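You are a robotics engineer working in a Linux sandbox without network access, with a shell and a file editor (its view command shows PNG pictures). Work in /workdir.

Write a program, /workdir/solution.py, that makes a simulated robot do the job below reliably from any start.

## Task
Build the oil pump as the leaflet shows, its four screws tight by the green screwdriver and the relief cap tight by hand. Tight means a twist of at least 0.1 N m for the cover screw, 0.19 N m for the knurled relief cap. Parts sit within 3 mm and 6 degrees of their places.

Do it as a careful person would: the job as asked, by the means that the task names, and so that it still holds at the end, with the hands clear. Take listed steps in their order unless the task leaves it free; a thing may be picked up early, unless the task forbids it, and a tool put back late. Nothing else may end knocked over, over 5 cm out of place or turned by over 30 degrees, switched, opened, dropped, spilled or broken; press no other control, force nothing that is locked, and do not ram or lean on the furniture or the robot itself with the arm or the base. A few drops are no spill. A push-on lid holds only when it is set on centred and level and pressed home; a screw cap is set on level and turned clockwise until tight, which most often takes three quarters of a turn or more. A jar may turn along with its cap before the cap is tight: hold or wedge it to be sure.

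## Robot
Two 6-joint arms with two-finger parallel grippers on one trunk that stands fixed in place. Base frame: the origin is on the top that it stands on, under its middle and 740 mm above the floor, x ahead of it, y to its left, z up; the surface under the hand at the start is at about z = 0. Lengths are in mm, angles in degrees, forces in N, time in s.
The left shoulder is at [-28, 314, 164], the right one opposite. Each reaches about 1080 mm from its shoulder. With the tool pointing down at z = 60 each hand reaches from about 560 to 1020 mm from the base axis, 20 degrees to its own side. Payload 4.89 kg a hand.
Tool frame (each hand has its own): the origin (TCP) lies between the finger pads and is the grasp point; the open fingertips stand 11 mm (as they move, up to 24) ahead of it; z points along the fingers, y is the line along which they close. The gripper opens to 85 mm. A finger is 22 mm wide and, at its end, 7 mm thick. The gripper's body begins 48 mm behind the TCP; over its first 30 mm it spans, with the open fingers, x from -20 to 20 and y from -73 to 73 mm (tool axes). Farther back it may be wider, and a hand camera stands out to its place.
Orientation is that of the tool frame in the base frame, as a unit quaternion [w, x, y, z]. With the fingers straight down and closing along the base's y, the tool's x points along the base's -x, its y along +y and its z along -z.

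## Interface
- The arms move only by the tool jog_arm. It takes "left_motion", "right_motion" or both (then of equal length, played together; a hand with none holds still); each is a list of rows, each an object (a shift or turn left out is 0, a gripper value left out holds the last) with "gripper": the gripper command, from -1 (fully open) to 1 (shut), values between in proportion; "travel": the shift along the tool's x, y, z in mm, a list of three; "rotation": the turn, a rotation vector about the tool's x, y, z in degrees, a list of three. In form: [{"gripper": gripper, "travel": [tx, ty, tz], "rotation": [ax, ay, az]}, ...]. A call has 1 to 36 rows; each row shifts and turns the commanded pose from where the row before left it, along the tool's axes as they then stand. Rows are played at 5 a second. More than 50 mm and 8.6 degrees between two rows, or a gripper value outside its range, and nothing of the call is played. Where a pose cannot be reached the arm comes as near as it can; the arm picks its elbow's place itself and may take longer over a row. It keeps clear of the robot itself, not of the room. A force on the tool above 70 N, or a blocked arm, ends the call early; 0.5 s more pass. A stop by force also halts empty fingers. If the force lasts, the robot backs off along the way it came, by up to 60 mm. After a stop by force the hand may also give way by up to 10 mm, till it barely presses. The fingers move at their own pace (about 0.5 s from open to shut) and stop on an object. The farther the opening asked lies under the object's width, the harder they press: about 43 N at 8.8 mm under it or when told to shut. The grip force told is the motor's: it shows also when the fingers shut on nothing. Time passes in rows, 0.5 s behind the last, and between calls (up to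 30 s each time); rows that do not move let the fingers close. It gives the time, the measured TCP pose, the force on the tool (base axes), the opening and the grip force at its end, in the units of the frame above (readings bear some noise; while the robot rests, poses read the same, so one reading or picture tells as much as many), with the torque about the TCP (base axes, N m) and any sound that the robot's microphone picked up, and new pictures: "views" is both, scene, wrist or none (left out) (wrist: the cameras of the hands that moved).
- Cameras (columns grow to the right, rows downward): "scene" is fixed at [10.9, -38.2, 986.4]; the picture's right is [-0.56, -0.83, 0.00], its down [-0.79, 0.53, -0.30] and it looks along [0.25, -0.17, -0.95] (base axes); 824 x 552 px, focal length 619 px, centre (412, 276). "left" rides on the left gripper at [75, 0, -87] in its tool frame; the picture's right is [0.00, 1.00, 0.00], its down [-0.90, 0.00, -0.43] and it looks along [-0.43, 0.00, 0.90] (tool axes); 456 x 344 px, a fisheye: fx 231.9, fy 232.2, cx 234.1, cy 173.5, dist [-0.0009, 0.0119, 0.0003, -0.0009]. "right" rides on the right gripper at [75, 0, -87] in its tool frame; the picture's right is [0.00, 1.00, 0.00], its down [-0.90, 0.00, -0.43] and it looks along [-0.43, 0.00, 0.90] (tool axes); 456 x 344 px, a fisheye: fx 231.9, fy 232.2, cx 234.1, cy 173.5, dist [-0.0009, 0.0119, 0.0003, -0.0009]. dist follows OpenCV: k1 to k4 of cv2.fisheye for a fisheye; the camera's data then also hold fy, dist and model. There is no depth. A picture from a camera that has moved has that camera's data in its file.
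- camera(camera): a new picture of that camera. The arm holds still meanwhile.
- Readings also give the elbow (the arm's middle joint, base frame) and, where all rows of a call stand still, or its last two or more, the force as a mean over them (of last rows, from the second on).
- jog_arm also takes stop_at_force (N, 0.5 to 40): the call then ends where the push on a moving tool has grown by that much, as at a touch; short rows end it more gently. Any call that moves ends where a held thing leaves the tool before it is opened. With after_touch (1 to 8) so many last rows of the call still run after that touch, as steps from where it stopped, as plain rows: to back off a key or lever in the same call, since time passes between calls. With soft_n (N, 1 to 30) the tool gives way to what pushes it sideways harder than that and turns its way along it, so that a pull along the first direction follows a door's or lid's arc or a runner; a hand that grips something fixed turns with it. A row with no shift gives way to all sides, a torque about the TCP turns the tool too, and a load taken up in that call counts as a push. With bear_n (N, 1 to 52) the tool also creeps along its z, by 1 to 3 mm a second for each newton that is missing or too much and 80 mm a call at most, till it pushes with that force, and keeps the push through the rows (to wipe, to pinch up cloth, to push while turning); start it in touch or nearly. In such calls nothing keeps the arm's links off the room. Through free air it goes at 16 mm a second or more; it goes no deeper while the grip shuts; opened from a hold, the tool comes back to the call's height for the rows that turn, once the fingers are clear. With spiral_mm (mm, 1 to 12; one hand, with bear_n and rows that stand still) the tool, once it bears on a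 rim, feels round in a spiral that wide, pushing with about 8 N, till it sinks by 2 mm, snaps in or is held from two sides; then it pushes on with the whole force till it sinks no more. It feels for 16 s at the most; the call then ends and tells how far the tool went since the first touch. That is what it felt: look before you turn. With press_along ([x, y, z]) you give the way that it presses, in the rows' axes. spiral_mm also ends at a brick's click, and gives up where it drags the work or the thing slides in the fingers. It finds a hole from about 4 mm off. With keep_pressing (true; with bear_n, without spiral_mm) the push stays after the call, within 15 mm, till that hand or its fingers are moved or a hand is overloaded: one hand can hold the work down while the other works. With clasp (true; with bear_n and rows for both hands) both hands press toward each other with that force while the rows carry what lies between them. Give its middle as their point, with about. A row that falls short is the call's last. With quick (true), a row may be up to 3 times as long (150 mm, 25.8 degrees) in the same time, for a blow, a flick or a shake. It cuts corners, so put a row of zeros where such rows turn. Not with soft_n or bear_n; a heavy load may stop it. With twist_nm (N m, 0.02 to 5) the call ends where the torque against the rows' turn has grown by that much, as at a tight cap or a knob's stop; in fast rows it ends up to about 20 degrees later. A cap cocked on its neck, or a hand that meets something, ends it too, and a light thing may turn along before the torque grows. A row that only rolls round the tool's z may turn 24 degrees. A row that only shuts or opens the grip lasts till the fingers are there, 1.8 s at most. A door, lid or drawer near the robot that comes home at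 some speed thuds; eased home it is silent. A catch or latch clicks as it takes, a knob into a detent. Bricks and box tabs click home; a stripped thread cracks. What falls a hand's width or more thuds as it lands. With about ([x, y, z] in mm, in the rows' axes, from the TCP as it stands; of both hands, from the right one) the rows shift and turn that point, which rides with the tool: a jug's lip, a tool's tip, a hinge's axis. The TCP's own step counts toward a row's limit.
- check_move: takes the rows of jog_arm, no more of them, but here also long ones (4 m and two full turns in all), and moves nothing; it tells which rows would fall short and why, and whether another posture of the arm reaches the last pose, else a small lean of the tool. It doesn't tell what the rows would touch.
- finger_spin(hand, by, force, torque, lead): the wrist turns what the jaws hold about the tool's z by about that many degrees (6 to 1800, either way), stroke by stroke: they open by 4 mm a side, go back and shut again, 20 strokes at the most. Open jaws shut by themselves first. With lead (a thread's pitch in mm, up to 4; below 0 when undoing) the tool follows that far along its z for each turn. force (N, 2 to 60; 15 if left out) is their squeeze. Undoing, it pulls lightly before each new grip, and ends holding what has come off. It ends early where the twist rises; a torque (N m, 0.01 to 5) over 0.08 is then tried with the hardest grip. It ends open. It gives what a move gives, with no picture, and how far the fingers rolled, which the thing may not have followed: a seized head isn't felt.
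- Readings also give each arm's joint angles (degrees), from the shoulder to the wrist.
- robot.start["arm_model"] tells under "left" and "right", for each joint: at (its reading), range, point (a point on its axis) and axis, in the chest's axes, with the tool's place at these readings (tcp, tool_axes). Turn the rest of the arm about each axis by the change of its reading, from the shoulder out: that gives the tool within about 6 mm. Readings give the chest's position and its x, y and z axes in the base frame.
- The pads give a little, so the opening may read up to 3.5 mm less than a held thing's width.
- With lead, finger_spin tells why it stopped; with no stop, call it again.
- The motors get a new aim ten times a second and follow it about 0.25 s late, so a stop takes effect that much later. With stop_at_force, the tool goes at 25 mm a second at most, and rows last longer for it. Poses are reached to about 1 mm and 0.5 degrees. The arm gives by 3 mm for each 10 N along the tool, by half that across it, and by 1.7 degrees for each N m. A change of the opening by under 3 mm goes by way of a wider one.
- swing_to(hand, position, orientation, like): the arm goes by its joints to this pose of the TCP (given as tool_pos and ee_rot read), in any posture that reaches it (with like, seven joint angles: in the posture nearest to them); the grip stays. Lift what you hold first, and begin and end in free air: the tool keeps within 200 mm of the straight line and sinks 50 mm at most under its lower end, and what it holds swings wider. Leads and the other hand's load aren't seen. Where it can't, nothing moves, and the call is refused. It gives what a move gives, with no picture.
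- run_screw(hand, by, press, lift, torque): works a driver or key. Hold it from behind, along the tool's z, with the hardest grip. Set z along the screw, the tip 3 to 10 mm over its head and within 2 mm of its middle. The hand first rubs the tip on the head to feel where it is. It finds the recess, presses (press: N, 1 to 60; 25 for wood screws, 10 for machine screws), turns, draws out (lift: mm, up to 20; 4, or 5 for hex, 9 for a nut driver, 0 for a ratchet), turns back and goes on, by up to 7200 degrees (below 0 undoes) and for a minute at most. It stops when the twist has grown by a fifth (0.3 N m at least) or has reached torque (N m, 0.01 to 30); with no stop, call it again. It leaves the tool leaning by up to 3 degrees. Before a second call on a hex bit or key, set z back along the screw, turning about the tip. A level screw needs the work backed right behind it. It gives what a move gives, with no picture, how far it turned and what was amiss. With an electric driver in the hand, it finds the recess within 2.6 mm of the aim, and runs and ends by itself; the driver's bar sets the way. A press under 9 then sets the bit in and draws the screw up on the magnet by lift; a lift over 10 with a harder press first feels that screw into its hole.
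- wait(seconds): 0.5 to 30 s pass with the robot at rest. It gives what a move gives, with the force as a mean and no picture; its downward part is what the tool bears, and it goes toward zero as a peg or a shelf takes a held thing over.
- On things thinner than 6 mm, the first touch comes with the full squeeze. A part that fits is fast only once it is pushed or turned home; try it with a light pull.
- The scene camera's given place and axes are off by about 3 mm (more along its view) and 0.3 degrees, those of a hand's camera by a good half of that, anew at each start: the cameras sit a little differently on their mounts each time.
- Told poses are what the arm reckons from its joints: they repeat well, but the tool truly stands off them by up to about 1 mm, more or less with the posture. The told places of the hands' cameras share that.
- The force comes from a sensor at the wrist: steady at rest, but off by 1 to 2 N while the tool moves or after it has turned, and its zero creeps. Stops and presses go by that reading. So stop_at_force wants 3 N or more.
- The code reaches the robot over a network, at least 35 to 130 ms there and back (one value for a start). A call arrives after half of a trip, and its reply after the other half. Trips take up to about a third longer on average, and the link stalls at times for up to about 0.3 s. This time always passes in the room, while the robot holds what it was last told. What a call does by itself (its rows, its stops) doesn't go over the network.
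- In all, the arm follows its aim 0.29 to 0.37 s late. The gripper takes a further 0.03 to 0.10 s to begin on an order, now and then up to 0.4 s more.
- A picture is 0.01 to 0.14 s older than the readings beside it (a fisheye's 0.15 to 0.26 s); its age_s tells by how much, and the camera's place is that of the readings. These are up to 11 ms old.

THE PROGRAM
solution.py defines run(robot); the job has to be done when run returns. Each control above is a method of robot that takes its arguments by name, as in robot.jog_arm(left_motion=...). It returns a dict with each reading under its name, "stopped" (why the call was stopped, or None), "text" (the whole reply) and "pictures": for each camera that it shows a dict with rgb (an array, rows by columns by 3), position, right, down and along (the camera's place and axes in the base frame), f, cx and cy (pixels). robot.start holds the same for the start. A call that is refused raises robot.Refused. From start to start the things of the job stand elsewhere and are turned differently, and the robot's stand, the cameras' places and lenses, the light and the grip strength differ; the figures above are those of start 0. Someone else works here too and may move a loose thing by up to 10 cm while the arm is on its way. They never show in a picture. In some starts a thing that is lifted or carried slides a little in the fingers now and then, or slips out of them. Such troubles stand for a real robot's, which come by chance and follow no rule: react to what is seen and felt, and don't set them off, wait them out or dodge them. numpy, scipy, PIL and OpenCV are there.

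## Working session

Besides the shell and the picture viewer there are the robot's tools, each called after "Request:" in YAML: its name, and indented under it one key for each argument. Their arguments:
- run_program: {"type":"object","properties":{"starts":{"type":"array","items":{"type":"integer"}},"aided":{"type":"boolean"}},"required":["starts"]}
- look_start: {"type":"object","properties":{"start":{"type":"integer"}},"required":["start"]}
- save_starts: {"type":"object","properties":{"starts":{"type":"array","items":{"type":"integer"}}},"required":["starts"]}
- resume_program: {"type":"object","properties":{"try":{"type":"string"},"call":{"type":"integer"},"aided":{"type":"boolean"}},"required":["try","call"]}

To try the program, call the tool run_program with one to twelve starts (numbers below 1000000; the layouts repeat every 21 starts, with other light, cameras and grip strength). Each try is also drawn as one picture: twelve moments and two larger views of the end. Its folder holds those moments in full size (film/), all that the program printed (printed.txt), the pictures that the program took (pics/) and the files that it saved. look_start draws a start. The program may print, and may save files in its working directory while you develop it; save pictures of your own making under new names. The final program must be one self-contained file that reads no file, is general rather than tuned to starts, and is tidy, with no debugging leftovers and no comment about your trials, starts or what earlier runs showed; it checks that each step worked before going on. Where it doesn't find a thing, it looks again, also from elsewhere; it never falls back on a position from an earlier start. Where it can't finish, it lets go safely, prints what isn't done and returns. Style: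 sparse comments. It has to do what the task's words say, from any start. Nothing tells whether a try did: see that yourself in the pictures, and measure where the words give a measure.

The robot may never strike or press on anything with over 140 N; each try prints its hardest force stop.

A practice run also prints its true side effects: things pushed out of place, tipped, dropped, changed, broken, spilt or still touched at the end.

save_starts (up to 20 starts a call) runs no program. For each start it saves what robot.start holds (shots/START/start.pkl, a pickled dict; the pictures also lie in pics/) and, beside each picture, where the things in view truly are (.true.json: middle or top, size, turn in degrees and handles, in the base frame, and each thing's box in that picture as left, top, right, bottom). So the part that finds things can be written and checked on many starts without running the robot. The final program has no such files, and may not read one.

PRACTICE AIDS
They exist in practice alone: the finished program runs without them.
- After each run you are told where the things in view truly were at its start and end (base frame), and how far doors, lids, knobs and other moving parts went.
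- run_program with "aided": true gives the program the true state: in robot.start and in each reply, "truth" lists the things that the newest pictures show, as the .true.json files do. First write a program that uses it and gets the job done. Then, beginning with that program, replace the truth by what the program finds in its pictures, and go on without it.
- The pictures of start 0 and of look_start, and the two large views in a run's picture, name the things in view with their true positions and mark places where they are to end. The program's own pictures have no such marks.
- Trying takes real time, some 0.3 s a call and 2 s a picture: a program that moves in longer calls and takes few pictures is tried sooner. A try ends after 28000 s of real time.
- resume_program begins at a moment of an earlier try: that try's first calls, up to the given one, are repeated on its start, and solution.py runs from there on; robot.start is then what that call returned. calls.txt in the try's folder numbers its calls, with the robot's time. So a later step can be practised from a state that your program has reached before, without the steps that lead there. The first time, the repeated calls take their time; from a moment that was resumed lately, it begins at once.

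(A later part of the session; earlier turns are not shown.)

```bash
cd /workdir; cat src/10_geom.py src/20_shapes.py src/30_arm.py
```

```text
"""Builds the gear oil pump of the leaflet with two arms, guided by the hand cameras and by touch."""
import collections
import copy
import functools
import itertools
import re

import cv2
import numpy as np
from scipy import ndimage
from scipy.spatial.distance import cdist
from scipy.spatial.transform import Rotation

X, Y, Z = np.eye(3)
HANDS = ("right", "left")
OTHER = {"right": "left", "left": "right"}


class Setback(Exception):
    """A step did not work out; it may be tried again."""


# ---------------------------------------------------------------- poses

def pose(p=(0, 0, 0), R=np.eye(3)):
    T = np.eye(4)
    T[:3, :3], T[:3, 3] = R, p
    return T


def shift(x=0.0, y=0.0, z=0.0):
    return pose((x, y, z))


def turn(axis, degrees=1.0):
    return pose(R=Rotation.from_rotvec(np.asarray(axis, float) * degrees, degrees=True).as_matrix())


def inv(T):
    return np.linalg.inv(T)


def carry(T, points):
    return np.asarray(points, float) @ T[:3, :3].T + T[:3, 3]


def rotvec(R):
    return Rotation.from_matrix(R[:3, :3]).as_rotvec(degrees=True)


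def norm(v):
    return np.linalg.norm(v, axis=-1)


def unit(v):
    return v / np.maximum(norm(v), 1e-9)[..., None]


def dot(a, b):
    return (a * b).sum(-1)


def angle(a, b):
    return np.degrees(np.arccos(np.clip(dot(unit(a), unit(b)), -1, 1)))


def heading(v):
    return np.degrees(np.arctan2(v[1], v[0]))


def wrap(degrees, period=360.0):
    return (degrees + period / 2) % period - period / 2


def between(A, B, t):
    return pose(A[:3, 3] + t * (B[:3, 3] - A[:3, 3]), (A @ turn(rotvec(inv(A) @ B), t))[:3, :3])


def aligned(axis, p=(0, 0, 0)):
    """The pose at p whose z lies along axis, by the least turn."""
    about = np.cross(Z, axis)
    return pose(p) @ turn(unit(about) if norm(about) > 1e-6 else X, angle(Z, axis))


DOWN = turn(Y, 180)


# ---------------------------------------------------------------- shapes

def rod(radius, z0, z1, x=0.0, y=0.0):
    return [x, y, (z0 + z1) / 2, radius, radius, (z1 - z0) / 2, radius]


def slab(half_x, half_y, z0, z1, x=0.0, y=0.0, corner=4.0):
    return [x, y, (z0 + z1) / 2, half_x, half_y, (z1 - z0) / 2, corner]


# Each part stands on its origin, the way up that it is built in.
SHAPES = {
    "dowel": [rod(4, 0, 41)],
    "housing": [slab(29, 54, 0, 18)],
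    "drive": [rod(6, 0, 11), rod(19, 11, 28), rod(6, 28, 67)],
    "idler": [rod(6, 0, 11), rod(19, 11, 28), rod(6, 28, 51)],
    "cover": [slab(29, 54, 0, 12)],
    "bush": [rod(9, 0, 11), rod(12.7, 11, 20)],
    "screw": [rod(3, 0, 36), rod(5.5, 36, 40)],
    "piston": [rod(7, 0, 22)],
    "spring": [rod(6.5, 0, 26)],
    "cap": [rod(16, 0, 38)],
    "driver": [rod(3, 0, 13), rod(3, 13, 102), rod(12.5, 102, 127), rod(16, 127, 186), rod(14, 186, 204)],
    "base": [slab(29, 54, 7, 28), slab(45.5, 99, 0, 7, -6, -23), slab(7.7, 14, 7, 20, y=-66, corner=0),
             rod(15, 7, 39, y=-92), rod(11, 39, 52, y=-92), slab(7.5, 5, 14, 25, -22, -92, 0)]
            + [rod(6, 7, 10, x, y) for x in (-42, 30.5) for y in (-112.7, 66.3)],
    "gear rack": [slab(60, 66, 0, 16, -10, 180)],
    "pin rack": [slab(55, 75, 0, 12, -10, -230)] + [rod(6.5, 12, 22, 20, -173 - 38 * i) for i in range(4)],
    "neighbour": [slab(62, 32, 0, 16, 0, 390), rod(28, 16, 80, 37, 390), rod(14, 16, 55, -35, 390),
                  slab(70, 62, 0, 40, 5, 525), rod(40, 40, 132, 15, 525), slab(130, 300, 0, 90, 20, 900)],
    "leaflet": [slab(80, 211, 0, 298, 79, corner=0)],
    "trunk": [rod(52, 0, 90), slab(80, 28, 85, 112, -8)],
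    "pole": [rod(17, 0, 850)],
}

SCREW_SEATS = [(20, 43), (-20, -43), (-20, 43), (20, -43)]


def bores(z, gear, dowel, screw):
    return ([rod(gear, z, z, y=y) for y in (-16, 16)] + [rod(dowel, z, z, y=y) for y in (-45, 45)]
            + [rod(screw, z, z, x, y) for x, y in SCREW_SEATS])


HOLES = {
    "base": bores(28, 6, 3.9, 2.8) + [rod(7.6, 52, 52, y=-92)],
    "housing": bores(18, 19.8, 4.3, 3.4), "cover": bores(12, 9.1, 4.1, 3.1), "bush": [rod(6.4, 20, 20)],
    "gear rack": [rod(r, 16, 16, x, y) for r, x in ((9.8, -42), (6.8, 22)) for y in (144, 216)],
    "pin rack": [rod(r, 12, 12, -40, -173 - 38 * i) for i, r in enumerate((4.7, 4.7, 7.7, 7.2))],
}


class Thing:
    def __init__(self, kind, T, solids=None):
        self.kind, self.T = kind, T
        self.solids = np.array(solids or SHAPES[kind], float)
        self.low = (self.solids[:, :3] - self.solids[:, 3:6]).min(0)
        self.high = (self.solids[:, :3] + self.solids[:, 3:6]).max(0)
        self.length = self.high[2]
        self.radius = norm(self.high - self.low) / 2
        self.volume = 7 * self.solids[:, 3:6].prod(1).sum()
        self.built = False

    @property
    def middle(self):
        return carry(self.T, (self.low + self.high) / 2)

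    @property
    def axis(self):
        return self.T[:3, 2]

    def distance(self, points):
        """Signed distance of points from the surface."""
        local = (points - self.T[:3, 3]) @ self.T[:3, :3]
        s = self.solids
        d = np.abs(local[..., None, :] - s[:, :3]) - s[:, 3:6]
        dx, dy = d[..., 0] + s[:, 6], d[..., 1] + s[:, 6]
        flat = np.hypot(np.maximum(dx, 0), np.maximum(dy, 0)) + np.minimum(np.maximum(dx, dy), 0) - s[:, 6]
        up = d[..., 2]
        return (np.hypot(np.maximum(flat, 0), np.maximum(up, 0)) + np.minimum(np.maximum(flat, up), 0)).min(-1)

    def skin(self, step=8.0):
        """Points on the side walls, in the thing's own frame."""
        rings = []
        for s in self.solids:
            outline = rim(s, step)[0]
            for z in np.linspace(-s[5], s[5], int(2 * s[5] / step) + 2):
                rings.append(outline + (s[2] + z) * Z)
        return np.vstack(rings)


def rim(solid, step):
    """Points and outward normals round a solid's cross-section, at height 0."""
    x, y, _, hx, hy, _, r = solid
    points, normals = [], []
    corners = np.array([[1, 1, 0], [-1, 1, 0], [-1, -1, 0], [1, -1, 0]]) * [hx - r, hy - r, 0]
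    for i in range(4):
        n = max(int(r * np.pi / 2 / step + 0.5), 1 if hx > r else 3)
        for a in (i + (np.arange(n) + 0.5) / n) * np.pi / 2:
            normals.append([np.cos(a), np.sin(a), 0])
            points.append(corners[i] + r * np.array(normals[-1]))
        side = corners[(i + 1) % 4] - corners[i]
        n = int(norm(side) / step + 0.5)
        for t in (np.arange(n) + 0.5) / max(n, 1):
            normals.append(np.cross(unit(side), Z))
            points.append(corners[i] + t * side + r * normals[-1])
    return np.array(points) + [x, y, 0], np.array(normals)


def ends(solid, step=4.0, grow=0.0):
    """The lower and the upper rim of a solid."""
    solid = np.add(solid, [0, 0, 0, grow, grow, 0, max(grow, -solid[6])])
    return np.array([rim(solid, step)[0] + (solid[2] + side * solid[5]) * Z for side in (-1, 1)])


# ---------------------------------------------------------------- arms

MIRROR = {"right": np.array([1.0, 1, 1]), "left": np.array([1.0, -1, 1])}
SHOULDER = np.array([60.0, -420, 163.9])
UPPER, FORE, SIDE, WRIST, TOOL = 425.0, 392.0, 134.0, 100.0, 242.0
JOINT_LOW = np.array([-165.0, -92, 12, -62, 15, -171])
JOINT_HIGH = np.array([165.0, 108, 155.5, 269, 165, 171])
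CAMERA = np.array([75.0, 0, -87])
GAZE = unit(np.array([-0.43, 0, 0.903]))


def links(hand, q):
    """Tool poses, and the links as capsules (start, end, radius), for rows of joint angles."""
    q = np.radians(np.atleast_2d(q))
    ahead = np.stack([np.cos(q[:, 0]), np.sin(q[:, 0]), 0 * q[:, 0]], -1)
    side = np.cross(Z, ahead)
    lift, bend, pitch, swing, roll = (q[:, i, None] for i in range(1, 6))
    upper = np.sin(lift) * ahead + np.cos(lift) * Z
    fore = np.sin(lift + bend) * ahead + np.cos(lift + bend) * Z
    out = np.cos(lift + bend - pitch) * ahead - np.sin(lift + bend - pitch) * Z
    z = np.sin(swing) * np.cross(side, out) + np.cos(swing) * side
    x = -out * np.cos(roll) - np.cross(z, out) * np.sin(roll)
    S = SHOULDER + 0 * ahead
    E = S + UPPER * upper
    V = E + FORE * fore
    W = V + SIDE * side + WRIST * out
    m = MIRROR[hand]
    capsules = [(S - 164 * Z, S - 100 * Z, 76), (S - 100 * Z, S + 20 * Z, 60),
                (S + 38 * side, S + 158 * side, 60), (S + 138 * side, E + 138 * side, 50),
                (E + 27 * side, E + 147 * side, 58), (E + 7 * side, V + 7 * side, 40),
                (V - 13 * side, V + 127 * side, 41), (W - 110 * out, W + 10 * out, 41),
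                (W - 20 * z, W + 90 * z, 40)]
    T = np.tile(np.eye(4), (len(q), 1, 1))
    T[:, :3] = np.stack([x * m, np.cross(z * m, x * m), z * m, (W + TOOL * z) * m], -1)
    return T, [(a * m, b * m, r) for a, b, r in capsules]


def joints(hand, T):
    """Joint angles for tool poses; NaN where out of reach."""
    T = np.reshape(T, (-1, 4, 4))
    x, z, p = (T[:, :3, i] * MIRROR[hand] for i in (0, 2, 3))
    W = p - TOOL * z - SHOULDER
    radius = np.hypot(W[:, 0], W[:, 1])
    with np.errstate(invalid="ignore"):
        pan = np.arctan2(W[:, 1], W[:, 0]) - np.arcsin(SIDE / np.where(radius > 150, radius, np.nan))
        ahead = np.stack([np.cos(pan), np.sin(pan), 0 * pan], -1)
        side = np.cross(Z, ahead)
        out = unit(np.cross(z, side))
        u, v = dot(W - WRIST * out, ahead), (W - WRIST * out)[:, 2]
        bend = np.arccos((u * u + v * v - UPPER ** 2 - FORE ** 2) / (2 * UPPER * FORE))
        lift = np.arctan2(u, v) - np.arctan2(FORE * np.sin(bend), UPPER + FORE * np.cos(bend))
        pitch = lift + bend - np.arctan2(-out[:, 2], dot(out, ahead))
        roll = np.arctan2(-dot(x, np.cross(z, out)), -dot(x, out))
        q = np.degrees(np.stack([pan, lift, bend, pitch, np.arccos(dot(z, side)), roll], -1))
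        middle = (JOINT_LOW + JOINT_HIGH) / 2
        q = wrap(q - middle) + middle
        q[~((q >= JOINT_LOW) & (q <= JOINT_HIGH)).all(1)] = np.nan
    return q


def fingertip(gap):
    """How far the fingertips stand ahead of the TCP."""
    return np.sqrt(57.15 ** 2 - (gap / 2 - 5.4) ** 2) - 32.5


def gripper_balls(gap):
    """The gripper as rows of x, y, z, radius and wanted margin, in the tool frame."""
    tip, y = fingertip(gap), gap / 2
    finger = [(x, y + 3.7, tip - z, 3.7, 0) for x in (-7.3, 0, 7.3) for z in (3.7, 10, 17.5, 25, 33)]
    finger += [(x, y + t, tip - 0.5, 0.3, 0) for x in (-10.3, 10.3) for t in (0.5, 7)]
    finger += [(x, y + 9.5, tip - z, 4, 0) for x in (-4, 4) for z in (11, 18, 25, 33)]
    knuckle = np.array([58 + gap * 0.1, -66 - gap * 0.27])
    heel, inner = np.array([y + 26, tip - 50]), np.array([y + 8, tip - 45])
    for x in (-9, 9):
        finger += [(x, *p, 8, 1) for p in np.linspace(heel, knuckle, 5)]
        finger += [(x, *(heel + inner) / 2, 8, 1)]
        finger += [(x * 1.3, *p, 8, 1) for p in np.linspace(inner, (13, -81), 5)[:4]]
    body = [(0, s, -68, 21, 2) for s in (-14, 14)] + [(0, s, -86, 22, 2) for s in (-24, 24)]
    body += [(0, 0, z, 40, 3) for z in (-118, -140)]
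    body += [(-40, s, z, 16, 3) for s in (-10, 10) for z in (-93, -110, -127)]
    body += [(83, 0, -100, 26, 3), (52, 0, -117, 14, 3)]
    finger = np.array(finger)
    return np.vstack([finger, finger * [1, -1, 1, 1, 1], body])


def link_balls(capsules):
    counts = (0, 0, 3, 9, 3, 11, 4, 4, 4)
    centres = [a + t * (b - a) for (a, b, _), n in zip(capsules, counts) for t in np.linspace(0, 1, n)]
    radii = [r for (_, _, r), n in zip(capsules, counts) for _ in range(n)]
    return np.stack(centres, 1), np.array(radii, float)


def capsule_distance(points, capsules):
    nearest = np.inf
    for a, b, r in capsules:
        a, ab = a[:, None], (b - a)[:, None]
        t = np.clip(dot(points - a, ab) / dot(ab, ab), 0, 1)
        nearest = np.minimum(nearest, norm(points - a - t[..., None] * ab) - r)
    return nearest
```

```bash
cd /workdir; cat src/40_robot.py
```

```text
# ---------------------------------------------------------------- moving

STAGE_WALL, STAGE_BACK = -391.0, 450.0
CRUISE = 72.0
POLE = Thing("pole", shift(-5, 8, 110) @ turn(Y, -13.7))
PARKS = {
    "left": [(-10, -15, 105, 90, 90, 0), (-50, -15, 105, 90, 90, 0), (-10, -25, 75, 50, 90, 0)],
    "right": [(pan, lift, bend, lift + bend, 90, 0) for lift, bend in ((-22, 95), (-20, 55), (0, 35))
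              for pan in range(-150, 151, 15)],
}


def height(T, balls):
    """How high the lowest of the balls stands, for each tool pose."""
    return (T[..., 2, :3] @ balls[:, :3].T - balls[:, 3]).min(-1) + T[..., 2, 3]


def told(reply, name):
    found = re.search(name + r": (-?[\d.]+)", reply["text"])
    return float(found.group(1)) if found else 0.0


class Rig:
    """The robot in its room: what stands where, and collision-free motion."""

    def __init__(self, robot):
        self.robot = robot
        self.read(robot.start)
        self.aim = {h: self.tool(h) for h in HANDS}
        self.opening = dict.fromkeys(HANDS, 85.0)
        self.load = dict.fromkeys(HANDS)
        self.things = [Thing("trunk", pose()), POLE]
        self.station = None
        self.flops = []
        self.driver_home = None
        self.balked = {h: [] for h in HANDS}
        self.mount = {h: pose() for h in HANDS}
        self.random = np.random.default_rng(0)

    def read(self, reply):
        self.now = reply
        return reply

    def work(self, hand, reply):
        """Takes in the reply to a call in which the hand has moved by itself."""
        self.read(reply)
        self.aim[hand] = self.tool(hand)
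        if self.load[hand] is None:
            self.opening[hand] = self.gap(hand)
        return reply

    def tool(self, hand):
        w, x, y, z = self.now[hand + "_ee_rot"]
        return pose(self.now[hand + "_tool_pos"], Rotation.from_quat([x, y, z, w]).as_matrix())

    def q(self, hand):
        return np.delete(np.array(self.now[hand + "_joint angles"], float), 2)

    def gap(self, hand):
        return self.now[hand + "_finger_gap"]

    def force(self, hand):
        return np.array(self.now[hand + "_wrist_force"], float)

    def torque(self, hand):
        return np.array(self.now[hand + "_ft_torque"], float)

    def hand_balls(self, hand, gap=None, load=True):
        """The gripper and its load; load is a (thing, pose in the tool) pair, or True for the present one."""
        balls = gripper_balls(self.gap(hand) if gap is None else gap)
        load = self.load[hand] if load is True else load
        if load:
            skin = carry(load[1], load[0].skin(10))
            balls = np.vstack([balls, np.c_[skin, np.zeros((len(skin), 2))]])
        return balls

    def room_distance(self, points, skip=(), reach=110.0):
        p = carry(inv(self.station), points)
        d = np.minimum(p[..., 2], np.minimum(p[..., 1] - STAGE_WALL, STAGE_BACK - p[..., 0]))
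        held = [load[0] for load in self.load.values() if load]
        for thing in self.things:
            if thing not in skip and thing not in held:
                local = carry(inv(thing.T), points)
                near = ((local > thing.low - reach) & (local < thing.high + reach)).all(-1)
                d[near] = np.minimum(d[near], thing.distance(points[near]))
        return d

    def clearance(self, hand, q, balls, skip=(), other="now"):
        """Spare room (mm) per posture. other: the other arm's joints, "now", or None for its foot alone."""
        q = np.atleast_2d(q)
        spare = np.full(len(q), -99.0)
        valid = np.flatnonzero(np.isfinite(q).all(1))
        for part in np.array_split(valid, len(valid) // 300 + 1) if len(valid) else ():
            T, capsules = links(hand, q[part])
            grip = balls[:, :3] @ T[:, :3, :3].transpose(0, 2, 1) + T[:, None, :3, 3]
            arm, radii = link_balls(capsules)
            worst = [(self.room_distance(grip, skip, 65) - balls[:, 3] - balls[:, 4]).min(1),
                     (self.room_distance(arm, skip, 90) - radii - 4).min(1),
                     (capsule_distance(grip, capsules[:4] + capsules[5:6]) - balls[:, 3] - 9 - 6.5 * balls[:, 4]).min(1),
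                     (capsule_distance(arm[:, -12:], capsules[:4]) - radii[-12:] - 9).min(1),
                     POLE.distance(capsules[5][0]) - 100]
            points = np.concatenate([grip, arm], 1)
            sizes = np.r_[balls[:, 3], radii]
            mate = OTHER[hand]
            mate_T, mate_links = links(mate, self.q(mate) if other is None or isinstance(other, str) else other)
            worst.append((capsule_distance(points, mate_links[:2]) - sizes - 12).min(1))
            if other is not None:
                worst.append((capsule_distance(points, mate_links[2:]) - sizes - 20).min(1))
                held = self.hand_balls(mate)
                spots = carry(mate_T[0], held[:, :3])
                for row, index in [np.nonzero(norm(points - mate_T[0, :3, 3]) < 280)]:
                    if len(row):
                        d = np.full(points.shape[:2], 99.0)
                        d[row, index] = (cdist(points[row, index], spots) - held[:, 3]).min(1) - sizes[index]
                        worst.append(d.min(1) - 30)
            worst += [(norm(q[part] - bad) - 7) * 3 for bad in self.balked[hand]]
            spare[part] = np.min(worst, 0)
        return spare

    def route(self, hand, goal, margin=14.0, tries=400):
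        """Joint-space waypoints to goal, or None."""
        start, balls = self.q(hand), self.hand_balls(hand)
        ends = links(hand, [start, goal])[0]
        ends_spare, ends_height = self.clearance(hand, [start, goal], balls), height(ends, balls)

        def free(a, b):
            q = np.linspace(a, b, int(np.abs((b - a) * [1, 1, 1, 0.6, 0.6, 0.4]).max() / 1.2) + 2)
            T = links(hand, q)[0]
            away = norm(T[:, None, :3, 3] - ends[:, :3, 3])
            if (height(T, balls) < np.minimum(CRUISE, (ends_height - 3 + 0.2 * away).min(1))).any():
                return False
            need = np.minimum(margin, (np.minimum(ends_spare, margin) - 1.5 + 0.06 * away).min(1))
            return all((self.clearance(hand, q[k], balls) >= need[k]).all()
                       for k in (slice(None, None, 7), slice(None)))

        if free(start, goal):
            return [start, goal]
        trees = [[(start, None)], [(goal, None)]]
        for attempt in range(tries):
            side = attempt % 2
            spread = min(0.25 + attempt / 60, 2.0)
            mix = self.random.random()
            q = start + mix * (goal - start) + spread * self.random.normal(0, [25, 14, 18, 22, 14, 40])
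            if attempt < 12:
                base = links(hand, (start, goal)[side])[0][0]
                q = joints(hand, shift(z=45 * (attempt // 2 + 1)) @ base)[0]
            q = np.clip(q, JOINT_LOW, JOINT_HIGH)
            if self.clearance(hand, q, balls)[0] < min(margin, ends_spare.min() + 3):
                continue
            joined = []
            for tree in trees:
                near = sorted(tree, key=lambda node: norm((node[0] - q) * [1, 1, 1, 0.5, 0.5, 0.3]))[:2]
                parent = next((node for node in near if free(node[0], q)), None)
                if parent:
                    tree.append((q, parent))
                    joined.append(tree[-1])
            if len(joined) == 2:
                halves = []
                for node in joined:
                    halves.append([])
                    while node:
                        halves[-1].append(node[0])
                        node = node[1]
                path = halves[0][::-1] + halves[1][1:]
                short = [path[0]]
                while len(path) > 1:
                    k = next(k for k in range(len(path) - 1, 0, -1) if k == 1 or free(path[0], path[k]))
                    path = path[k:]
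                    short.append(path[0])
                return short
        return None

    def play(self, hand, poses, opening=None, **options):
        """Runs through tool poses, a row each."""
        if opening is not None:
            self.opening[hand] = float(np.clip(opening, 0, 85))
        rows, at = [], self.aim[hand]
        for T in poses:
            start, whole = at, inv(at) @ T
            n = int(max(norm(whole[:3, 3]) / 48, norm(rotvec(whole)) / 8.3)) + 1
            for to in (between(start, T, (i + 1) / n) for i in range(n)):
                step, at = inv(at) @ to, to
                rows.append({"gripper": 1 - self.opening[hand] / 42.5,
                             "travel": step[:3, 3].tolist(), "rotation": rotvec(step).tolist()})
        for i in range(0, len(rows), 36):
            reply = self.read(self.robot.jog_arm(**{hand + "_motion": rows[i:i + 36]}, **options))
            if reply["stopped"]:
                break
        now = self.tool(hand)
        if reply["stopped"]:
            at = now
        elif "bear_n" in options:
            at = now @ pose(np.array(options.get("press_along", Z)) * 0.3 * options["bear_n"])
        else:
            miss = inv(at) @ now
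            at = between(at, now, 1.0 if norm(miss[:3, 3]) > 3 or norm(rotvec(miss)) > 2 else 0.25)
        self.aim[hand] = at
        return reply

    def line(self, hand, T, step=40.0, **options):
        A = self.aim[hand]
        n = int(max(norm(T[:3, 3] - A[:3, 3]) / step, norm(rotvec(inv(A) @ T)) / 7)) + 1
        return self.play(hand, [between(A, T, (i + 1) / n) for i in range(n)], **options)

    def run_to(self, hand, poses, **options):
        reply = self.play(hand, poses, **options)
        if reply["stopped"]:
            raise Setback("stopped on the way: " + reply["stopped"])

    def glide(self, hand, T, step=20.0, **options):
        """A straight move that has to arrive."""
        reply = self.line(hand, T, step, **options)
        if reply["stopped"] or not self.reached(hand, T, 4):
            raise Setback("a straight move ended early: " + (reply["stopped"] or "out of reach"))

    def reached(self, hand, T, slack):
        miss = inv(self.tool(hand)) @ T
        return norm(miss[:3, 3]) < slack and norm(rotvec(miss)) < slack / 2

    def set_opening(self, hand, opening):
        return self.play(hand, [self.aim[hand]] * 2, opening)

    def follow(self, hand, path):
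        for a, b in zip(path, path[1:]):
            T = links(hand, np.linspace(a, b, 101))[0]
            turns = Rotation.from_matrix(T[:-1, :3, :3].transpose(0, 2, 1) @ T[1:, :3, :3]).magnitude()
            effort = np.maximum(norm(np.diff(T[:, :3, 3], axis=0)) / 36, np.degrees(turns) / 7.2)
            total = np.r_[0, np.cumsum(effort)]
            marks = np.interp(np.linspace(0, total[-1], int(total[-1]) + 2)[1:], total, np.linspace(0, 1, 101))
            self.run_to(hand, links(hand, a + marks[:, None] * (b - a))[0])
            if not self.reached(hand, T[-1], 8):
                left = b - self.q(hand)
                self.balked[hand].append(self.q(hand) + 9 * unit(left) if norm(left) > 9 else b + 3 * unit(left))
                return False
        return True

    def park_for(self, hand, postures, balls, skip=()):
        """Postures of the other arm that leave room for these postures of hand, the nearest first."""
        mate = OTHER[hand]
        parks = np.array(PARKS[mate], float)
        parks = parks[self.clearance(mate, parks, self.hand_balls(mate), other=None) > 15]
        parks = [self.q(mate)] + sorted(parks, key=lambda q: norm((q - self.q(mate))[:3]))
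        alone, tight = self.clearance(hand, postures, balls, skip, None), []
        for park in parks:
            spare = self.clearance(hand, postures, balls, skip, park) + 0.5
            if (spare >= np.minimum(alone, 20)).all():
                yield park
            elif (spare >= np.minimum(alone, 0)).all():
                tight.append((spare.sum(), park))
        yield from (park for _, park in sorted(tight, key=lambda t: -t[0]))

    def way_for(self, hand, poses, skip=(), opening=20):
        """Whether the other arm can make room for these tool poses."""
        return next(self.park_for(hand, joints(hand, np.array(poses)), gripper_balls(opening), skip), None) is not None

    def travel(self, hand, goal, tries):
        for _ in range(4):
            path = self.route(hand, goal, tries=tries) if self.clearance(hand, goal, self.hand_balls(hand))[0] > -6 else None
            if path is None:
                break
            if self.follow(hand, path):
                return True
        return False

    def go(self, hand, T, then=(), skip=()):
        """Moves through free air to T; the other arm makes way for it and for the poses that follow."""
        postures = joints(hand, np.array([T, *then]))
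        if not np.isfinite(postures).all():
            raise Setback("out of reach")
        mate = OTHER[hand]
        for park in itertools.islice(self.park_for(hand, postures, self.hand_balls(hand), skip), 5):
            if norm(park - self.q(mate)) > 1 and not self.travel(mate, park, 120):
                self.park(hand)
                if not self.travel(mate, park, 300):
                    continue
            if self.travel(hand, postures[0], 250):
                return
        raise Setback("no free way")

    def park(self, hand):
        parks = np.array(PARKS[hand], float)
        parks = parks[self.clearance(hand, parks, self.hand_balls(hand)) > 15]
        return any(self.travel(hand, q, 150) for q in sorted(parks, key=lambda q: norm((q - self.q(hand))[:3]))[:3])
```

```bash
cd /workdir; cat src/45_grasp.py
```

```text
# ---------------------------------------------------------------- grasps

PLATES, GEARS = ("housing", "cover"), ("drive", "idler")
# Where a part can be held: width, height of upright fingertips, highest middle of a leaning grip, and cost.
HOLDS = {
    "dowel": [(8, 22, 33, 0)], "bush": [(25, 13.5, 16, 0)], "screw": [(11, 32, 38, 0), (6, 14, 20, 6)],
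    "drive": [(12, 46, 58, 0), (12, 36, 44, 3), (37, 14, 20, 7)], "idler": [(12, 35, 43, 0), (37, 14, 20, 7)],
    "piston": [(14, 12, 17, 0), (14, 6, 11, 5)], "spring": [(13, 14, 20, 0), (13, 6, 13, 5)],
    "cap": [(32, 16, 30, 0), (32, 27, 32, 2)], "housing": [(58, 4, 13, 0), (58, 10, 15, 1)],
    "cover": [(58, 3, 9, 0), (58, 7, 10, 2)],
}
# The same for parts that stand on their heads.
HEADSTANDS = {"bush": [(18, 11, 16, 9)], "screw": [(6, 14, 24, 9)], "cap": [(32, 16, 30, 9)]}
REVERSIBLE = ("dowel", "piston", "spring", *PLATES)
Move = collections.namedtuple("Move", "cost part hand width opening grip hold goal")


def grip_pose(width, anchor, pitch, across=0.0, bite=6.0):
    """The tool on a part's axis at anchor, leaning by pitch; the axis crosses the pads bite behind their tips."""
    return shift(z=anchor) @ turn(Y, pitch) @ DOWN @ shift(x=across, z=bite - fingertip(width))


@functools.cache
def grips(kind):
    """Groups of (cost, width, tool poses in the part's frame), the surest first."""
    groups, over = [], shift(z=Thing(kind, pose()).length) @ DOWN
    for hold in HOLDS[kind] + HEADSTANDS.get(kind, []):
        width, tips, highest, cost = hold
        first = len(groups)
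        for lean in (0, 12, 24, 36) + (() if kind in PLATES else (48, 60, 69, 77, 88)):
            s, c = np.sin(np.radians(lean)), np.cos(np.radians(lean))
            anchor, pitches = min(tips + 6 * c + 11 * s, max(highest, tips + 6 * c ** 4)), {lean, -lean}
            if kind in PLATES:
                for off in (0, 14, 28, 40):
                    poses = [shift(y=y) @ turn(Z, 90) @ grip_pose(width, anchor, p) for p in pitches for y in {off, -off}]
                    groups.append((cost + lean / 12 + off / 14, width, poses))
                if kind == "housing":
                    poses = [shift(x, y) @ turn(Z, 90) @ grip_pose(12, anchor, p)
                             for p in pitches for x in (-23, 23) for y in (-16, 16)]
                    groups.append((cost + lean / 12 + 8, 12, poses))
            else:
                groups.append((cost + lean / 12, width, [grip_pose(width, anchor, p) for p in pitches]))
                # With a corner or the edge of the pads, so that the fingers stay clear of the table.
                for across in [8 * c ** 0.5] * (lean > 20) + [0, -6] * (lean > 40):
                    poses = [grip_pose(width, anchor, p, np.sign(p) * across, 2.5) for p in pitches]
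                    groups.append((cost + lean / 12 + 1.5 + abs(across) / 20, width, poses))
        if hold not in HOLDS[kind]:
            groups[first:] = [(c, w, over @ np.array(poses)) for c, w, poses in groups[first:]]

    def fits(G, width):
        balls = gripper_balls(width + 3)
        return (Thing(kind, pose()).distance(carry(G, balls[:, :3])) > balls[:, 3]).all() or width == 12 and kind in PLATES

    groups = [(cost, width, np.array([G for G in poses if fits(G, width)])) for cost, width, poses in groups]
    return sorted((group for group in groups if len(group[2])), key=lambda group: group[0])


def spins(kind):
    return np.array([turn(Z, a) for a in range(0, 360, 180 if kind in PLATES else 15)])


def raised(T, balls, level=CRUISE + 6):
    """Tool poses lifted straight up until the hand is clear of the loose parts."""
    T = np.array(T)
    T[..., 2, 3] += np.maximum(level - height(T, balls), 10)
    return T


def spare_room(rig, hand, checks):
    """The least clearance per candidate over checks of (tool poses, balls, things to skip)."""
    spare = np.full(len(checks[0][0]), 99.0)
    for poses, balls, skip in checks:
        alive = np.flatnonzero(spare > 0)
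        if len(alive):
            q = joints(hand, poses[alive])
            travel = np.nan_to_num(np.minimum(q - JOINT_LOW, JOINT_HIGH - q) * [1, 1, 3, 1, 1, 0.5]).min(1) - 2
            q[(travel < 0) | (height(poses[alive], balls) < 0)] = np.nan
            spare[alive] = np.min([spare[alive], travel, rig.clearance(hand, q, balls, skip, None)], 0)
    return spare


def access(rig, hand, poses, width, opening, part, skip=(), rise=70):
    """Clearance for coming to poses with open fingers and for lifting there with shut ones."""
    shut, wide = gripper_balls(width), gripper_balls(opening)
    back = poses @ shift(z=-35)
    return spare_room(rig, hand, [(poses, wide, [part, *skip]), (poses, shut, [part, *skip]),
                                  (poses @ shift(z=-15), wide, [part, *skip]), (back, wide, [part, *skip]),
                                  (raised(back, wide), wide, [part, *skip]), (shift(z=25) @ poses, shut, [part, *skip]),
                                  (shift(z=rise) @ poses, shut, [part, *skip])])


def mistrust(rig, hand, picks):
    """Extra cost for grasps that resemble ones that have failed."""
    cost = np.zeros(len(picks))
    for side, T in rig.flops:
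        near = norm(picks[:, :3, 3] - T[:3, 3]) < 45
        alike = np.exp(-np.square(picks[:, :3, :3] - T[:3, :3]).sum((1, 2)))
        cost += near * (1 + (side == hand) * (1 + 6 * alike))
    return cost


def from_above(tools, level):
    """Which tool poses point down; level asks that the fingers close horizontally."""
    return np.flatnonzero((tools[:, 2, 2] < -0.2) & ((np.abs(tools[:, 2, 1]) < 0.14) | (not level)))


def plan_move(rig, part, goals, limit=99.0, skip=()):
    """The surest single grasp that takes the part to one of goals, given as (cost, pose), or None."""
    best, turns = None, spins(part.kind)
    holds = np.vstack([turns, shift(z=part.length) @ DOWN @ turns]) if part.kind in REVERSIBLE else turns
    targets = np.vstack([T @ turns for _, T in goals])
    tolls = np.repeat([toll for toll, _ in goals], len(turns))
    ease = np.array([1, 1, 1, 0.5, 0.5, 0.3]) / 400
    for cost, width, group in grips(part.kind):
        if cost > limit or best and cost >= best.cost:
            break
        for hand, grip in itertools.product(HANDS, group):
            usable, fitting = from_above(part.T @ holds @ grip, not upright(part)), from_above(targets @ grip, True)
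            picks, puts = part.T @ holds[usable] @ grip, targets[fitting] @ grip
            for spare, penalty in ((16, 0), (9, 1), (6, 3)) if len(picks) and len(puts) else ():
                take = access(rig, hand, picks, width, width + spare, part, skip, CRUISE + 6)
                if take.max() > (2.5 if spare == 16 else 0.8):
                    break
            else:
                continue
            put = access(rig, hand, puts, width, width + 7, part, skip)
            if put.max() > 0.3:
                q = joints(hand, picks)
                first = 3 / (1 + np.abs(take)) + norm((q - rig.q(hand)) * ease) + mistrust(rig, hand, picks)
                first = np.where(take > 0.8, first, 999)
                way = norm((joints(hand, puts) - q[first.argmin()]) * ease)
                second = np.where(put > 0.3, 2 / (1 + np.abs(put)) + way + tolls[fitting], 999)
                total = cost + penalty + first.min() + second.min() + 0.3 * (hand == "left")
                ends = picks[first.argmin()], puts[second.argmin()]
                if (best is None or total < best.cost) and all(
                        rig.way_for(hand, [T, shift(z=70) @ T], [part], width + spare) for T in ends):
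                    hold, goal = holds[usable[first.argmin()]], targets[fitting[second.argmin()]]
                    best = Move(total, part, hand, width, width + spare, grip, hold, goal)
    return best


def cheapest(moves):
    return min(filter(None, moves), key=lambda move: move.cost, default=None)
```

```bash
cd /workdir; cat src/50_view.py src/52_edges.py src/55_look.py
```

```text
# ---------------------------------------------------------------- pictures

class View:
    """A picture with its camera's pose, and which of its pixels the robot leaves free."""

    def __init__(self, rig, picture, hand=None):
        self.hand = hand
        self.told = pose(picture["position"], np.column_stack([picture[k] for k in ("right", "down", "along")]))
        self.T = self.told @ rig.mount.get(hand, pose())
        self.focal = np.array([picture["f"], picture.get("fy", picture["f"])])
        self.centre = np.array([picture["cx"], picture["cy"]])
        self.dist = picture.get("dist")
        self.rgb = cv2.GaussianBlur(picture["rgb"], (0, 0), 0.6)
        self.shape = self.rgb.shape[:2]
        self.backdrop = None
        self.free = norm(self.pixels() - self.centre) < (1.02 * self.focal[0] if hand else 1e3)
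        for side in HANDS:
            T, capsules = links(side, rig.q(side))
            balls = rig.hand_balls(side, load=None)
            if side == hand:
                balls = balls[balls[:, 2] > -90]
            arm = [[*p, r, 0] for a, b, r in capsules for p in np.linspace(a[0], b[0], int(norm(b - a)[0] / 25) + 2)]
            balls[:, :3] = carry(T[0], balls[:, :3])
            self.free &= ~self.cover_balls(np.vstack([balls, arm]), 3.0)
            if rig.load[side]:
                hidden = np.zeros(self.shape, np.uint8)
                for outline in rims_of(rig.load[side][0].kind, 3.0):
                    self.paint(hidden, carry(T[0] @ rig.load[side][1], outline), 1)
                self.free &= hidden == 0

    @property
    def eye(self):
        return self.T[:3, 3]

    def pixels(self):
        return np.moveaxis(np.indices(self.shape, np.float32)[::-1], 0, -1)

    def project(self, points, T=None):
        T = self.T if T is None else T
        p = (points - T[:3, 3]) @ T[:3, :3]
        r = np.hypot(p[..., 0], p[..., 1]) + 1e-9
        off_axis = np.minimum(np.arctan2(r, p[..., 2]), 1.5)
        if self.dist is None:
            spread = np.tan(off_axis)
        else:
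            spread = off_axis * np.polyval([*self.dist[::-1], 1], off_axis ** 2)
        return self.centre + self.focal * p[..., :2] * (spread / r)[..., None]

    def cast(self, points, level=0.0):
        """Where the lines of sight through points meet a level plane."""
        return self.eye + (points - self.eye) * (self.eye[2] - level) / np.maximum(self.eye[2] - points[..., 2:], 20)

    def floor(self):
        """Where each pixel's line of sight meets the table."""
        flat = (self.pixels() - self.centre) / self.focal
        spread = norm(flat) + 1e-9
        off_axis = spread / np.polyval([*self.dist[::-1], 1], spread ** 2)
        rays = np.dstack([flat * (np.sin(off_axis) / spread)[..., None], np.cos(off_axis)]) @ self.T[:3, :3].T
        return self.eye + rays * self.eye[2] / np.maximum(-rays[..., 2:], 1e-3)

    def paint(self, image, points, value):
        """Fills the outline of a convex set of points."""
        points = points[angle(points - self.eye, self.T[:3, 2]) < 84]
        if len(points) > 2:
            cv2.fillConvexPoly(image, cv2.convexHull(np.int32(self.project(points) * 16)), value, shift=4)

    def sample(self, image, uv):
        flat = np.asarray(uv, np.float32).reshape(-1, 2)
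        rows = np.resize(flat, (len(flat) // 1024 + 1, 1024, 2))
        values = cv2.remap(image, rows, None, cv2.INTER_LINEAR)
        return values.reshape(-1, *image.shape[2:])[:len(flat)].reshape(*uv.shape[:-1], *image.shape[2:])

    def cover_balls(self, balls, margin):
        mask = np.zeros(self.shape, np.uint8)
        to, radius = balls[:, :3] - self.eye, balls[:, 3] + margin
        keep = (norm(to) > radius) & (angle(to, self.T[:3, 2]) < 100)
        to, half = unit(to[keep]), np.arcsin(radius[keep] / norm(to[keep]))[:, None, None]
        u = unit(np.cross(to, self.T[:3, 0] + 0.3 * self.T[:3, 1]))
        a = np.linspace(0, 2 * np.pi, 16, endpoint=False)[:, None]
        cone = np.cos(half) * to[:, None] + np.sin(half) * (np.cos(a) * u[:, None] + np.sin(a) * np.cross(to, u)[:, None])
        for outline in self.project(self.eye + cone):
            cv2.fillPoly(mask, [np.round(outline).astype(np.int32)], 1)
        return mask > 0


def lattice(low, high, step, z=0.0):
    x, y = (np.arange(a, b, step, dtype=float) for a, b in zip(low, high))
    return np.stack(np.broadcast_arrays(x[:, None], y, float(z)), -1)


def tints(rgb):
    """Brightness, red against green, and green against blue, on a log scale."""
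    return np.log(rgb + np.float32(6)) @ np.array([[0.3, 1, 0], [0.5, -1, 1], [0.2, 0, -1]], np.float32)


def guess_station(views):
    """Where the red plate and the two racks stand on the green mat, and how plainly."""
    floor, stencil = lattice((0, -1100), (700, 600), 4, 10), lattice((-120, -340), (120.1, 280), 4, 3)
    plate, rack, rack2 = (Thing(k, pose()).distance(stencil) for k in ("base", "gear rack", "pin rack"))
    fixed = np.minimum(plate, np.minimum(rack, rack2))
    ring = (plate < 0) & (Thing("base", pose()).distance(stencil + 15 * Z) > 4)
    band = (fixed > 4) & (fixed < 35)
    score = 0
    for view in views:
        tint = tints(view.rgb)
        green = (tint[..., 2] * 0.3 - tint[..., 1])[view.free & (tint[..., 0] > 3)]
        mat = np.median(tint[view.free & (tint[..., 0] > 3)][green > np.percentile(green, 85)], 0)
        tint = tint - mat
        is_mat = (tint[..., 1] < 0.11) & (np.abs(tint[..., 2]) < 0.2)
        is_red = (tint[..., 1] > 0.55) & (tint[..., 2] < 0.25)
        uv = view.project(floor)
        for mask, weights in ((2 * is_mat - 1, band - 1.0 * (fixed < 0)), (is_red, 5.0 * ring - 2 * band)):
            seen = view.sample((mask * view.free).astype(np.float32), uv)
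            score = score + cv2.matchTemplate(seen, weights.astype(np.float32), cv2.TM_CCORR)
    i, j = np.unravel_index(score.argmax(), score.shape)
    rival = np.where(norm(np.moveaxis(np.indices(score.shape), 0, -1) - [i, j]) > 15, score, 0).max()
    return shift(*(floor[i, j] - stencil[0, 0])[:2]), score[i, j] - rival


# ---------------------------------------------------------------- fitting models to edges

RAY_STEPS = np.array([1.5, 3, 5, 8, 12, 17, 23, 30, 38, 48, 60, 75])[:, None]
PROFILE = np.arange(-8, 8.1, 0.5)


def edges(thing, eye, others=()):
    """Points and directions of the edges that show from eye."""
    step = 1.2 + (thing.high - thing.low).max() / 70
    local = carry(inv(thing.T), eye)
    points, directions = [], []
    for solid in [*thing.solids, *HOLES.get(thing.kind, ())]:
        x, y, z, radius, _, half, corner = solid
        ring, normals = rim(solid, step)
        for level in {z - half, z + half}:
            points.append(ring + level * Z)
            directions.append(np.cross(Z, normals))
        to = (local - [x, y, 0]) * [1, 1, 0]
        if half and corner == radius < norm(to):
            for sign in (-1, 1):
                out = carry(turn(Z, sign * np.degrees(np.arccos(radius / norm(to)))), radius * unit(to))
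                levels = np.arange(z - half + step / 2, z + half, step)[:, None]
                points.append(out + [x, y, 0] + levels * Z)
                directions.append(Z + 0 * levels)
    points, directions = carry(thing.T, np.vstack(points)), np.vstack(directions) @ thing.T[:3, :3].T
    rays = points[:, None] + RAY_STEPS * unit(eye - points)[:, None]
    shown = thing.distance(rays).min(1) > -0.15
    for other in others:
        if other is not thing and other.distance(thing.middle) < thing.radius + 70:
            shown[shown] = other.distance(rays[shown]).min(1) > 0
    return points[shown], directions[shown]


def edge_offsets(view, points, directions, width):
    """Per edge point: its pixel and normal, the offset of the picture's edge along that, and its strength."""
    uv = view.project(points)
    along = view.project(points + 0.1 * directions) - uv
    normals = unit(along[:, ::-1] * [1, -1])
    profile = view.sample(view.rgb, uv[:, None] + PROFILE[:, None] * normals[:, None]).astype(np.float32)
    slope = norm((profile[:, 2:] - profile[:, :-2]) / (profile.mean(1, keepdims=True) + 25)) ** 2
    pull = slope * np.exp(-0.5 * (PROFILE[1:-1] / width) ** 2)
    total = pull.sum(1) + 1e-9
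    offsets = pull @ PROFILE[1:-1] / total
    free = np.minimum(*(view.sample(view.free.view(np.uint8), uv + s * 2 * normals) for s in (-1, 1)))
    strength = total / width / (total / width + 0.04) * np.minimum(norm(along) / 0.1, 2) / 2
    return uv, normals, offsets, strength * free


def nudge(amounts):
    return pose(amounts[:3]) @ turn(amounts[3:])


def edge_equations(view, thing, width, moves, others=()):
    """Weighted pixel offsets of the thing's edges, and how each of the small moves changes them."""
    points, directions = edges(thing, view.eye, others)
    if not len(points):
        return np.zeros((0, len(moves))), np.zeros(0)
    uv, normals, offsets, strength = edge_offsets(view, points, directions, width)
    weight = np.sqrt(strength / (1 + (offsets / (0.6 * width)) ** 2))
    slopes = np.stack([dot(view.project(carry(move, points)) - uv, normals) for move in moves], 1)
    return slopes * weight[:, None], offsets * weight


def solve(equations, spreads, drift):
    """The least-squares step; spreads is how far each unknown may stray, drift how far it has."""
    A, b = (np.concatenate(part) for part in zip(*equations))
    prior = 4.0 / np.square(spreads)
    return np.linalg.solve(A.T @ A + np.diag(prior), A.T @ b - prior * drift)


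def calibrate(rig, views):
    """Fits the station's place and both camera mounts to the edges of the pump base."""
    steps = np.eye(6)
    spreads = np.array([30, 30, 0.5, 0.05, 0.05, 0.2] + [2, 2, 2, 0.25, 0.25, 0.25] * 2)
    rough, drift = rig.station, np.zeros(18)
    for width in (5, 5, 4, 4, 3, 3, 2, 2, 1.5, 1.5, 1.2, 1.2, 1, 1, 1, 1):
        base, equations = Thing("base", rig.station), []
        for view in views:
            moves = [base.T @ nudge(s) @ inv(base.T) for s in steps]
            moves += [view.T @ inv(nudge(s * (view.hand == hand))) @ inv(view.T) for hand in HANDS for s in steps]
            equations.append(edge_equations(view, base, width, moves))
        drift += 1.4 * solve(equations, spreads, drift)
        rig.station = rough @ nudge(drift[:6])
        rig.mount = {hand: nudge(drift[6 * i + 6:6 * i + 12]) for i, hand in enumerate(HANDS)}
        for view in views:
            view.T = view.told @ rig.mount[view.hand]


def fit_edges(thing, views, spreads, others=(), frame=np.eye(4), widths=(2, 2, 1.5, 1.5, 1.2, 1.2, 1, 1)):
    """Moves the thing onto its edges; spreads says how far it may shift and turn about frame's axes."""
    rough, drift = thing.T, np.zeros(6)
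    pivot = pose(thing.middle, frame[:3, :3])
    moves = [pivot @ nudge(step) @ inv(pivot) for step in np.eye(6)]
    for width in widths:
        drift += 1.4 * solve([edge_equations(v, thing, width, moves, others) for v in views], spreads, drift)
        thing.T = pivot @ nudge(drift) @ inv(pivot) @ rough
    return drift


def support(thing, view, moves, others=()):
    """How plainly the view shows the thing's edges after each of the moves."""
    points, directions = edges(thing, view.eye, others)
    turns = moves[:, :3, :3].transpose(0, 2, 1)
    points = points @ turns + moves[:, None, :3, 3]
    uv = view.project(points)
    along = view.project(points + 0.1 * directions @ turns) - uv
    weight = np.minimum(norm(along) / 0.1, 2) * view.sample(view.free.view(np.uint8), uv)
    contrasts = []
    for step in (1.3 * unit(along[..., ::-1] * [1, -1]), 1.3 * unit(along)):
        a, b = (view.sample(view.rgb, uv + s * step).astype(np.float32) for s in (-1, 1))
        change = norm((a - b) / ((a + b) / 2 + 25))
        contrasts.append(change / (change + 0.2))
    return ((contrasts[0] - contrasts[1]) * weight).sum(1) / (weight.sum(1) + 10)


# ---------------------------------------------------------------- looking

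SIGHT = carry(turn(Y, 7), GAZE)
LOOK_TURNS = np.array([turn(Z, yaw) @ DOWN @ turn(Y, pitch) @ turn(X, lean) for yaw in range(0, 360, 30)
                       for pitch, lean in ((0, 0), (-15, 0), (15, 0), (-30, 0), (0, -25), (0, 25), (15, -40), (15, 40))])


def snap(rig, hand):
    rig.read(rig.robot.wait(seconds=0.5))
    return View(rig, rig.robot.camera(camera=hand)["pictures"][hand], hand)


def sees(view, point, reach):
    around = view.project(point + 14 * np.vstack([np.eye(3), -np.eye(3)]))
    to = view.eye - point
    return norm(to) < reach and angle(to, Z) < 52 and view.sample(view.free.astype(np.float32), around).min() > 0.9


def novelty(directions, known):
    """By how many degrees each direction differs from the nearest known one."""
    return angle(directions[:, None], np.array([-Z, *known])).min(1)


def look(rig, point, distance, known=(), hands=HANDS):
    """A picture of point from a side that is not yet known, or None."""
    tools = LOOK_TURNS.copy()
    backs = -tools[:, :3, :3] @ SIGHT
    tools[:, :3, 3] = point + distance * backs - tools[:, :3, :3] @ CAMERA
    sight = point + np.linspace(0.2, 0.85, 9)[:, None] * distance * backs[:, None]
    fresh = novelty(backs, known)
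    usable = (fresh > 17) & (rig.room_distance(sight).min(1) > 8) & (height(tools, gripper_balls(85)) > CRUISE)
    options = []
    for rank, hand in enumerate(hands):
        q = joints(hand, tools)
        good = usable & (spare_room(rig, hand, [(tools, rig.hand_balls(hand), ())]) > 8)
        for i in np.flatnonzero(good):
            capsules = links(hand, q[i])[1] + links(OTHER[hand], rig.q(OTHER[hand]))[1][:2]
            if capsule_distance(sight[i][None], capsules).min() > 15:
                travel = norm((q[i] - rig.q(hand)) * [1, 1, 1, 0.5, 0.5, 0.3])
                slant = abs(angle(backs[i], Z) - 28)
                options.append((min(fresh[i], 45) - 0.08 * travel - 0.6 * slant - 22 * rank, hand, tools[i]))
    for _, hand, T in sorted(options, key=lambda option: -option[0])[:3]:
        try:
            if rig.load[hand] is None and rig.opening[hand] < 85:
                rig.go(hand, T)
                if rig.clearance(hand, rig.q(hand), gripper_balls(85))[0] > 5:
                    rig.set_opening(hand, 85)
            else:
                rig.go(hand, T)
            return snap(rig, hand)
        except Setback:
            continue
    return None


def look_round(rig, point, distance, count, views=(), hands=HANDS):
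    """Adds to views until count of them show point from different sides."""
    views, known = list(views), []
    for view in views:
        if sees(view, point, 1.45 * distance) and novelty((view.eye - point)[None], known)[0] > 22:
            known.append(view.eye - point)
    while len(known) < count:
        view = look(rig, point, distance, known, hands) or look(rig, point, 1.35 * distance, known, hands)
        if view is None:
            break
        views.append(view)
        known.append(view.eye - point)
    return views


def survey_views(rig):
    views = []
    for i, y in enumerate(np.linspace(-345, 290, 7)):
        for x in np.linspace(-190, 190, 4)[::1 - i % 2 * 2]:
            point = carry(rig.station, [x, y, 20])
            if min(norm((point - SHOULDER * m)[:2]) for m in MIRROR.values()) > 95 and norm(point[:2]) > 75:
                views = look_round(rig, point, 255, 3, views)
    return views
```

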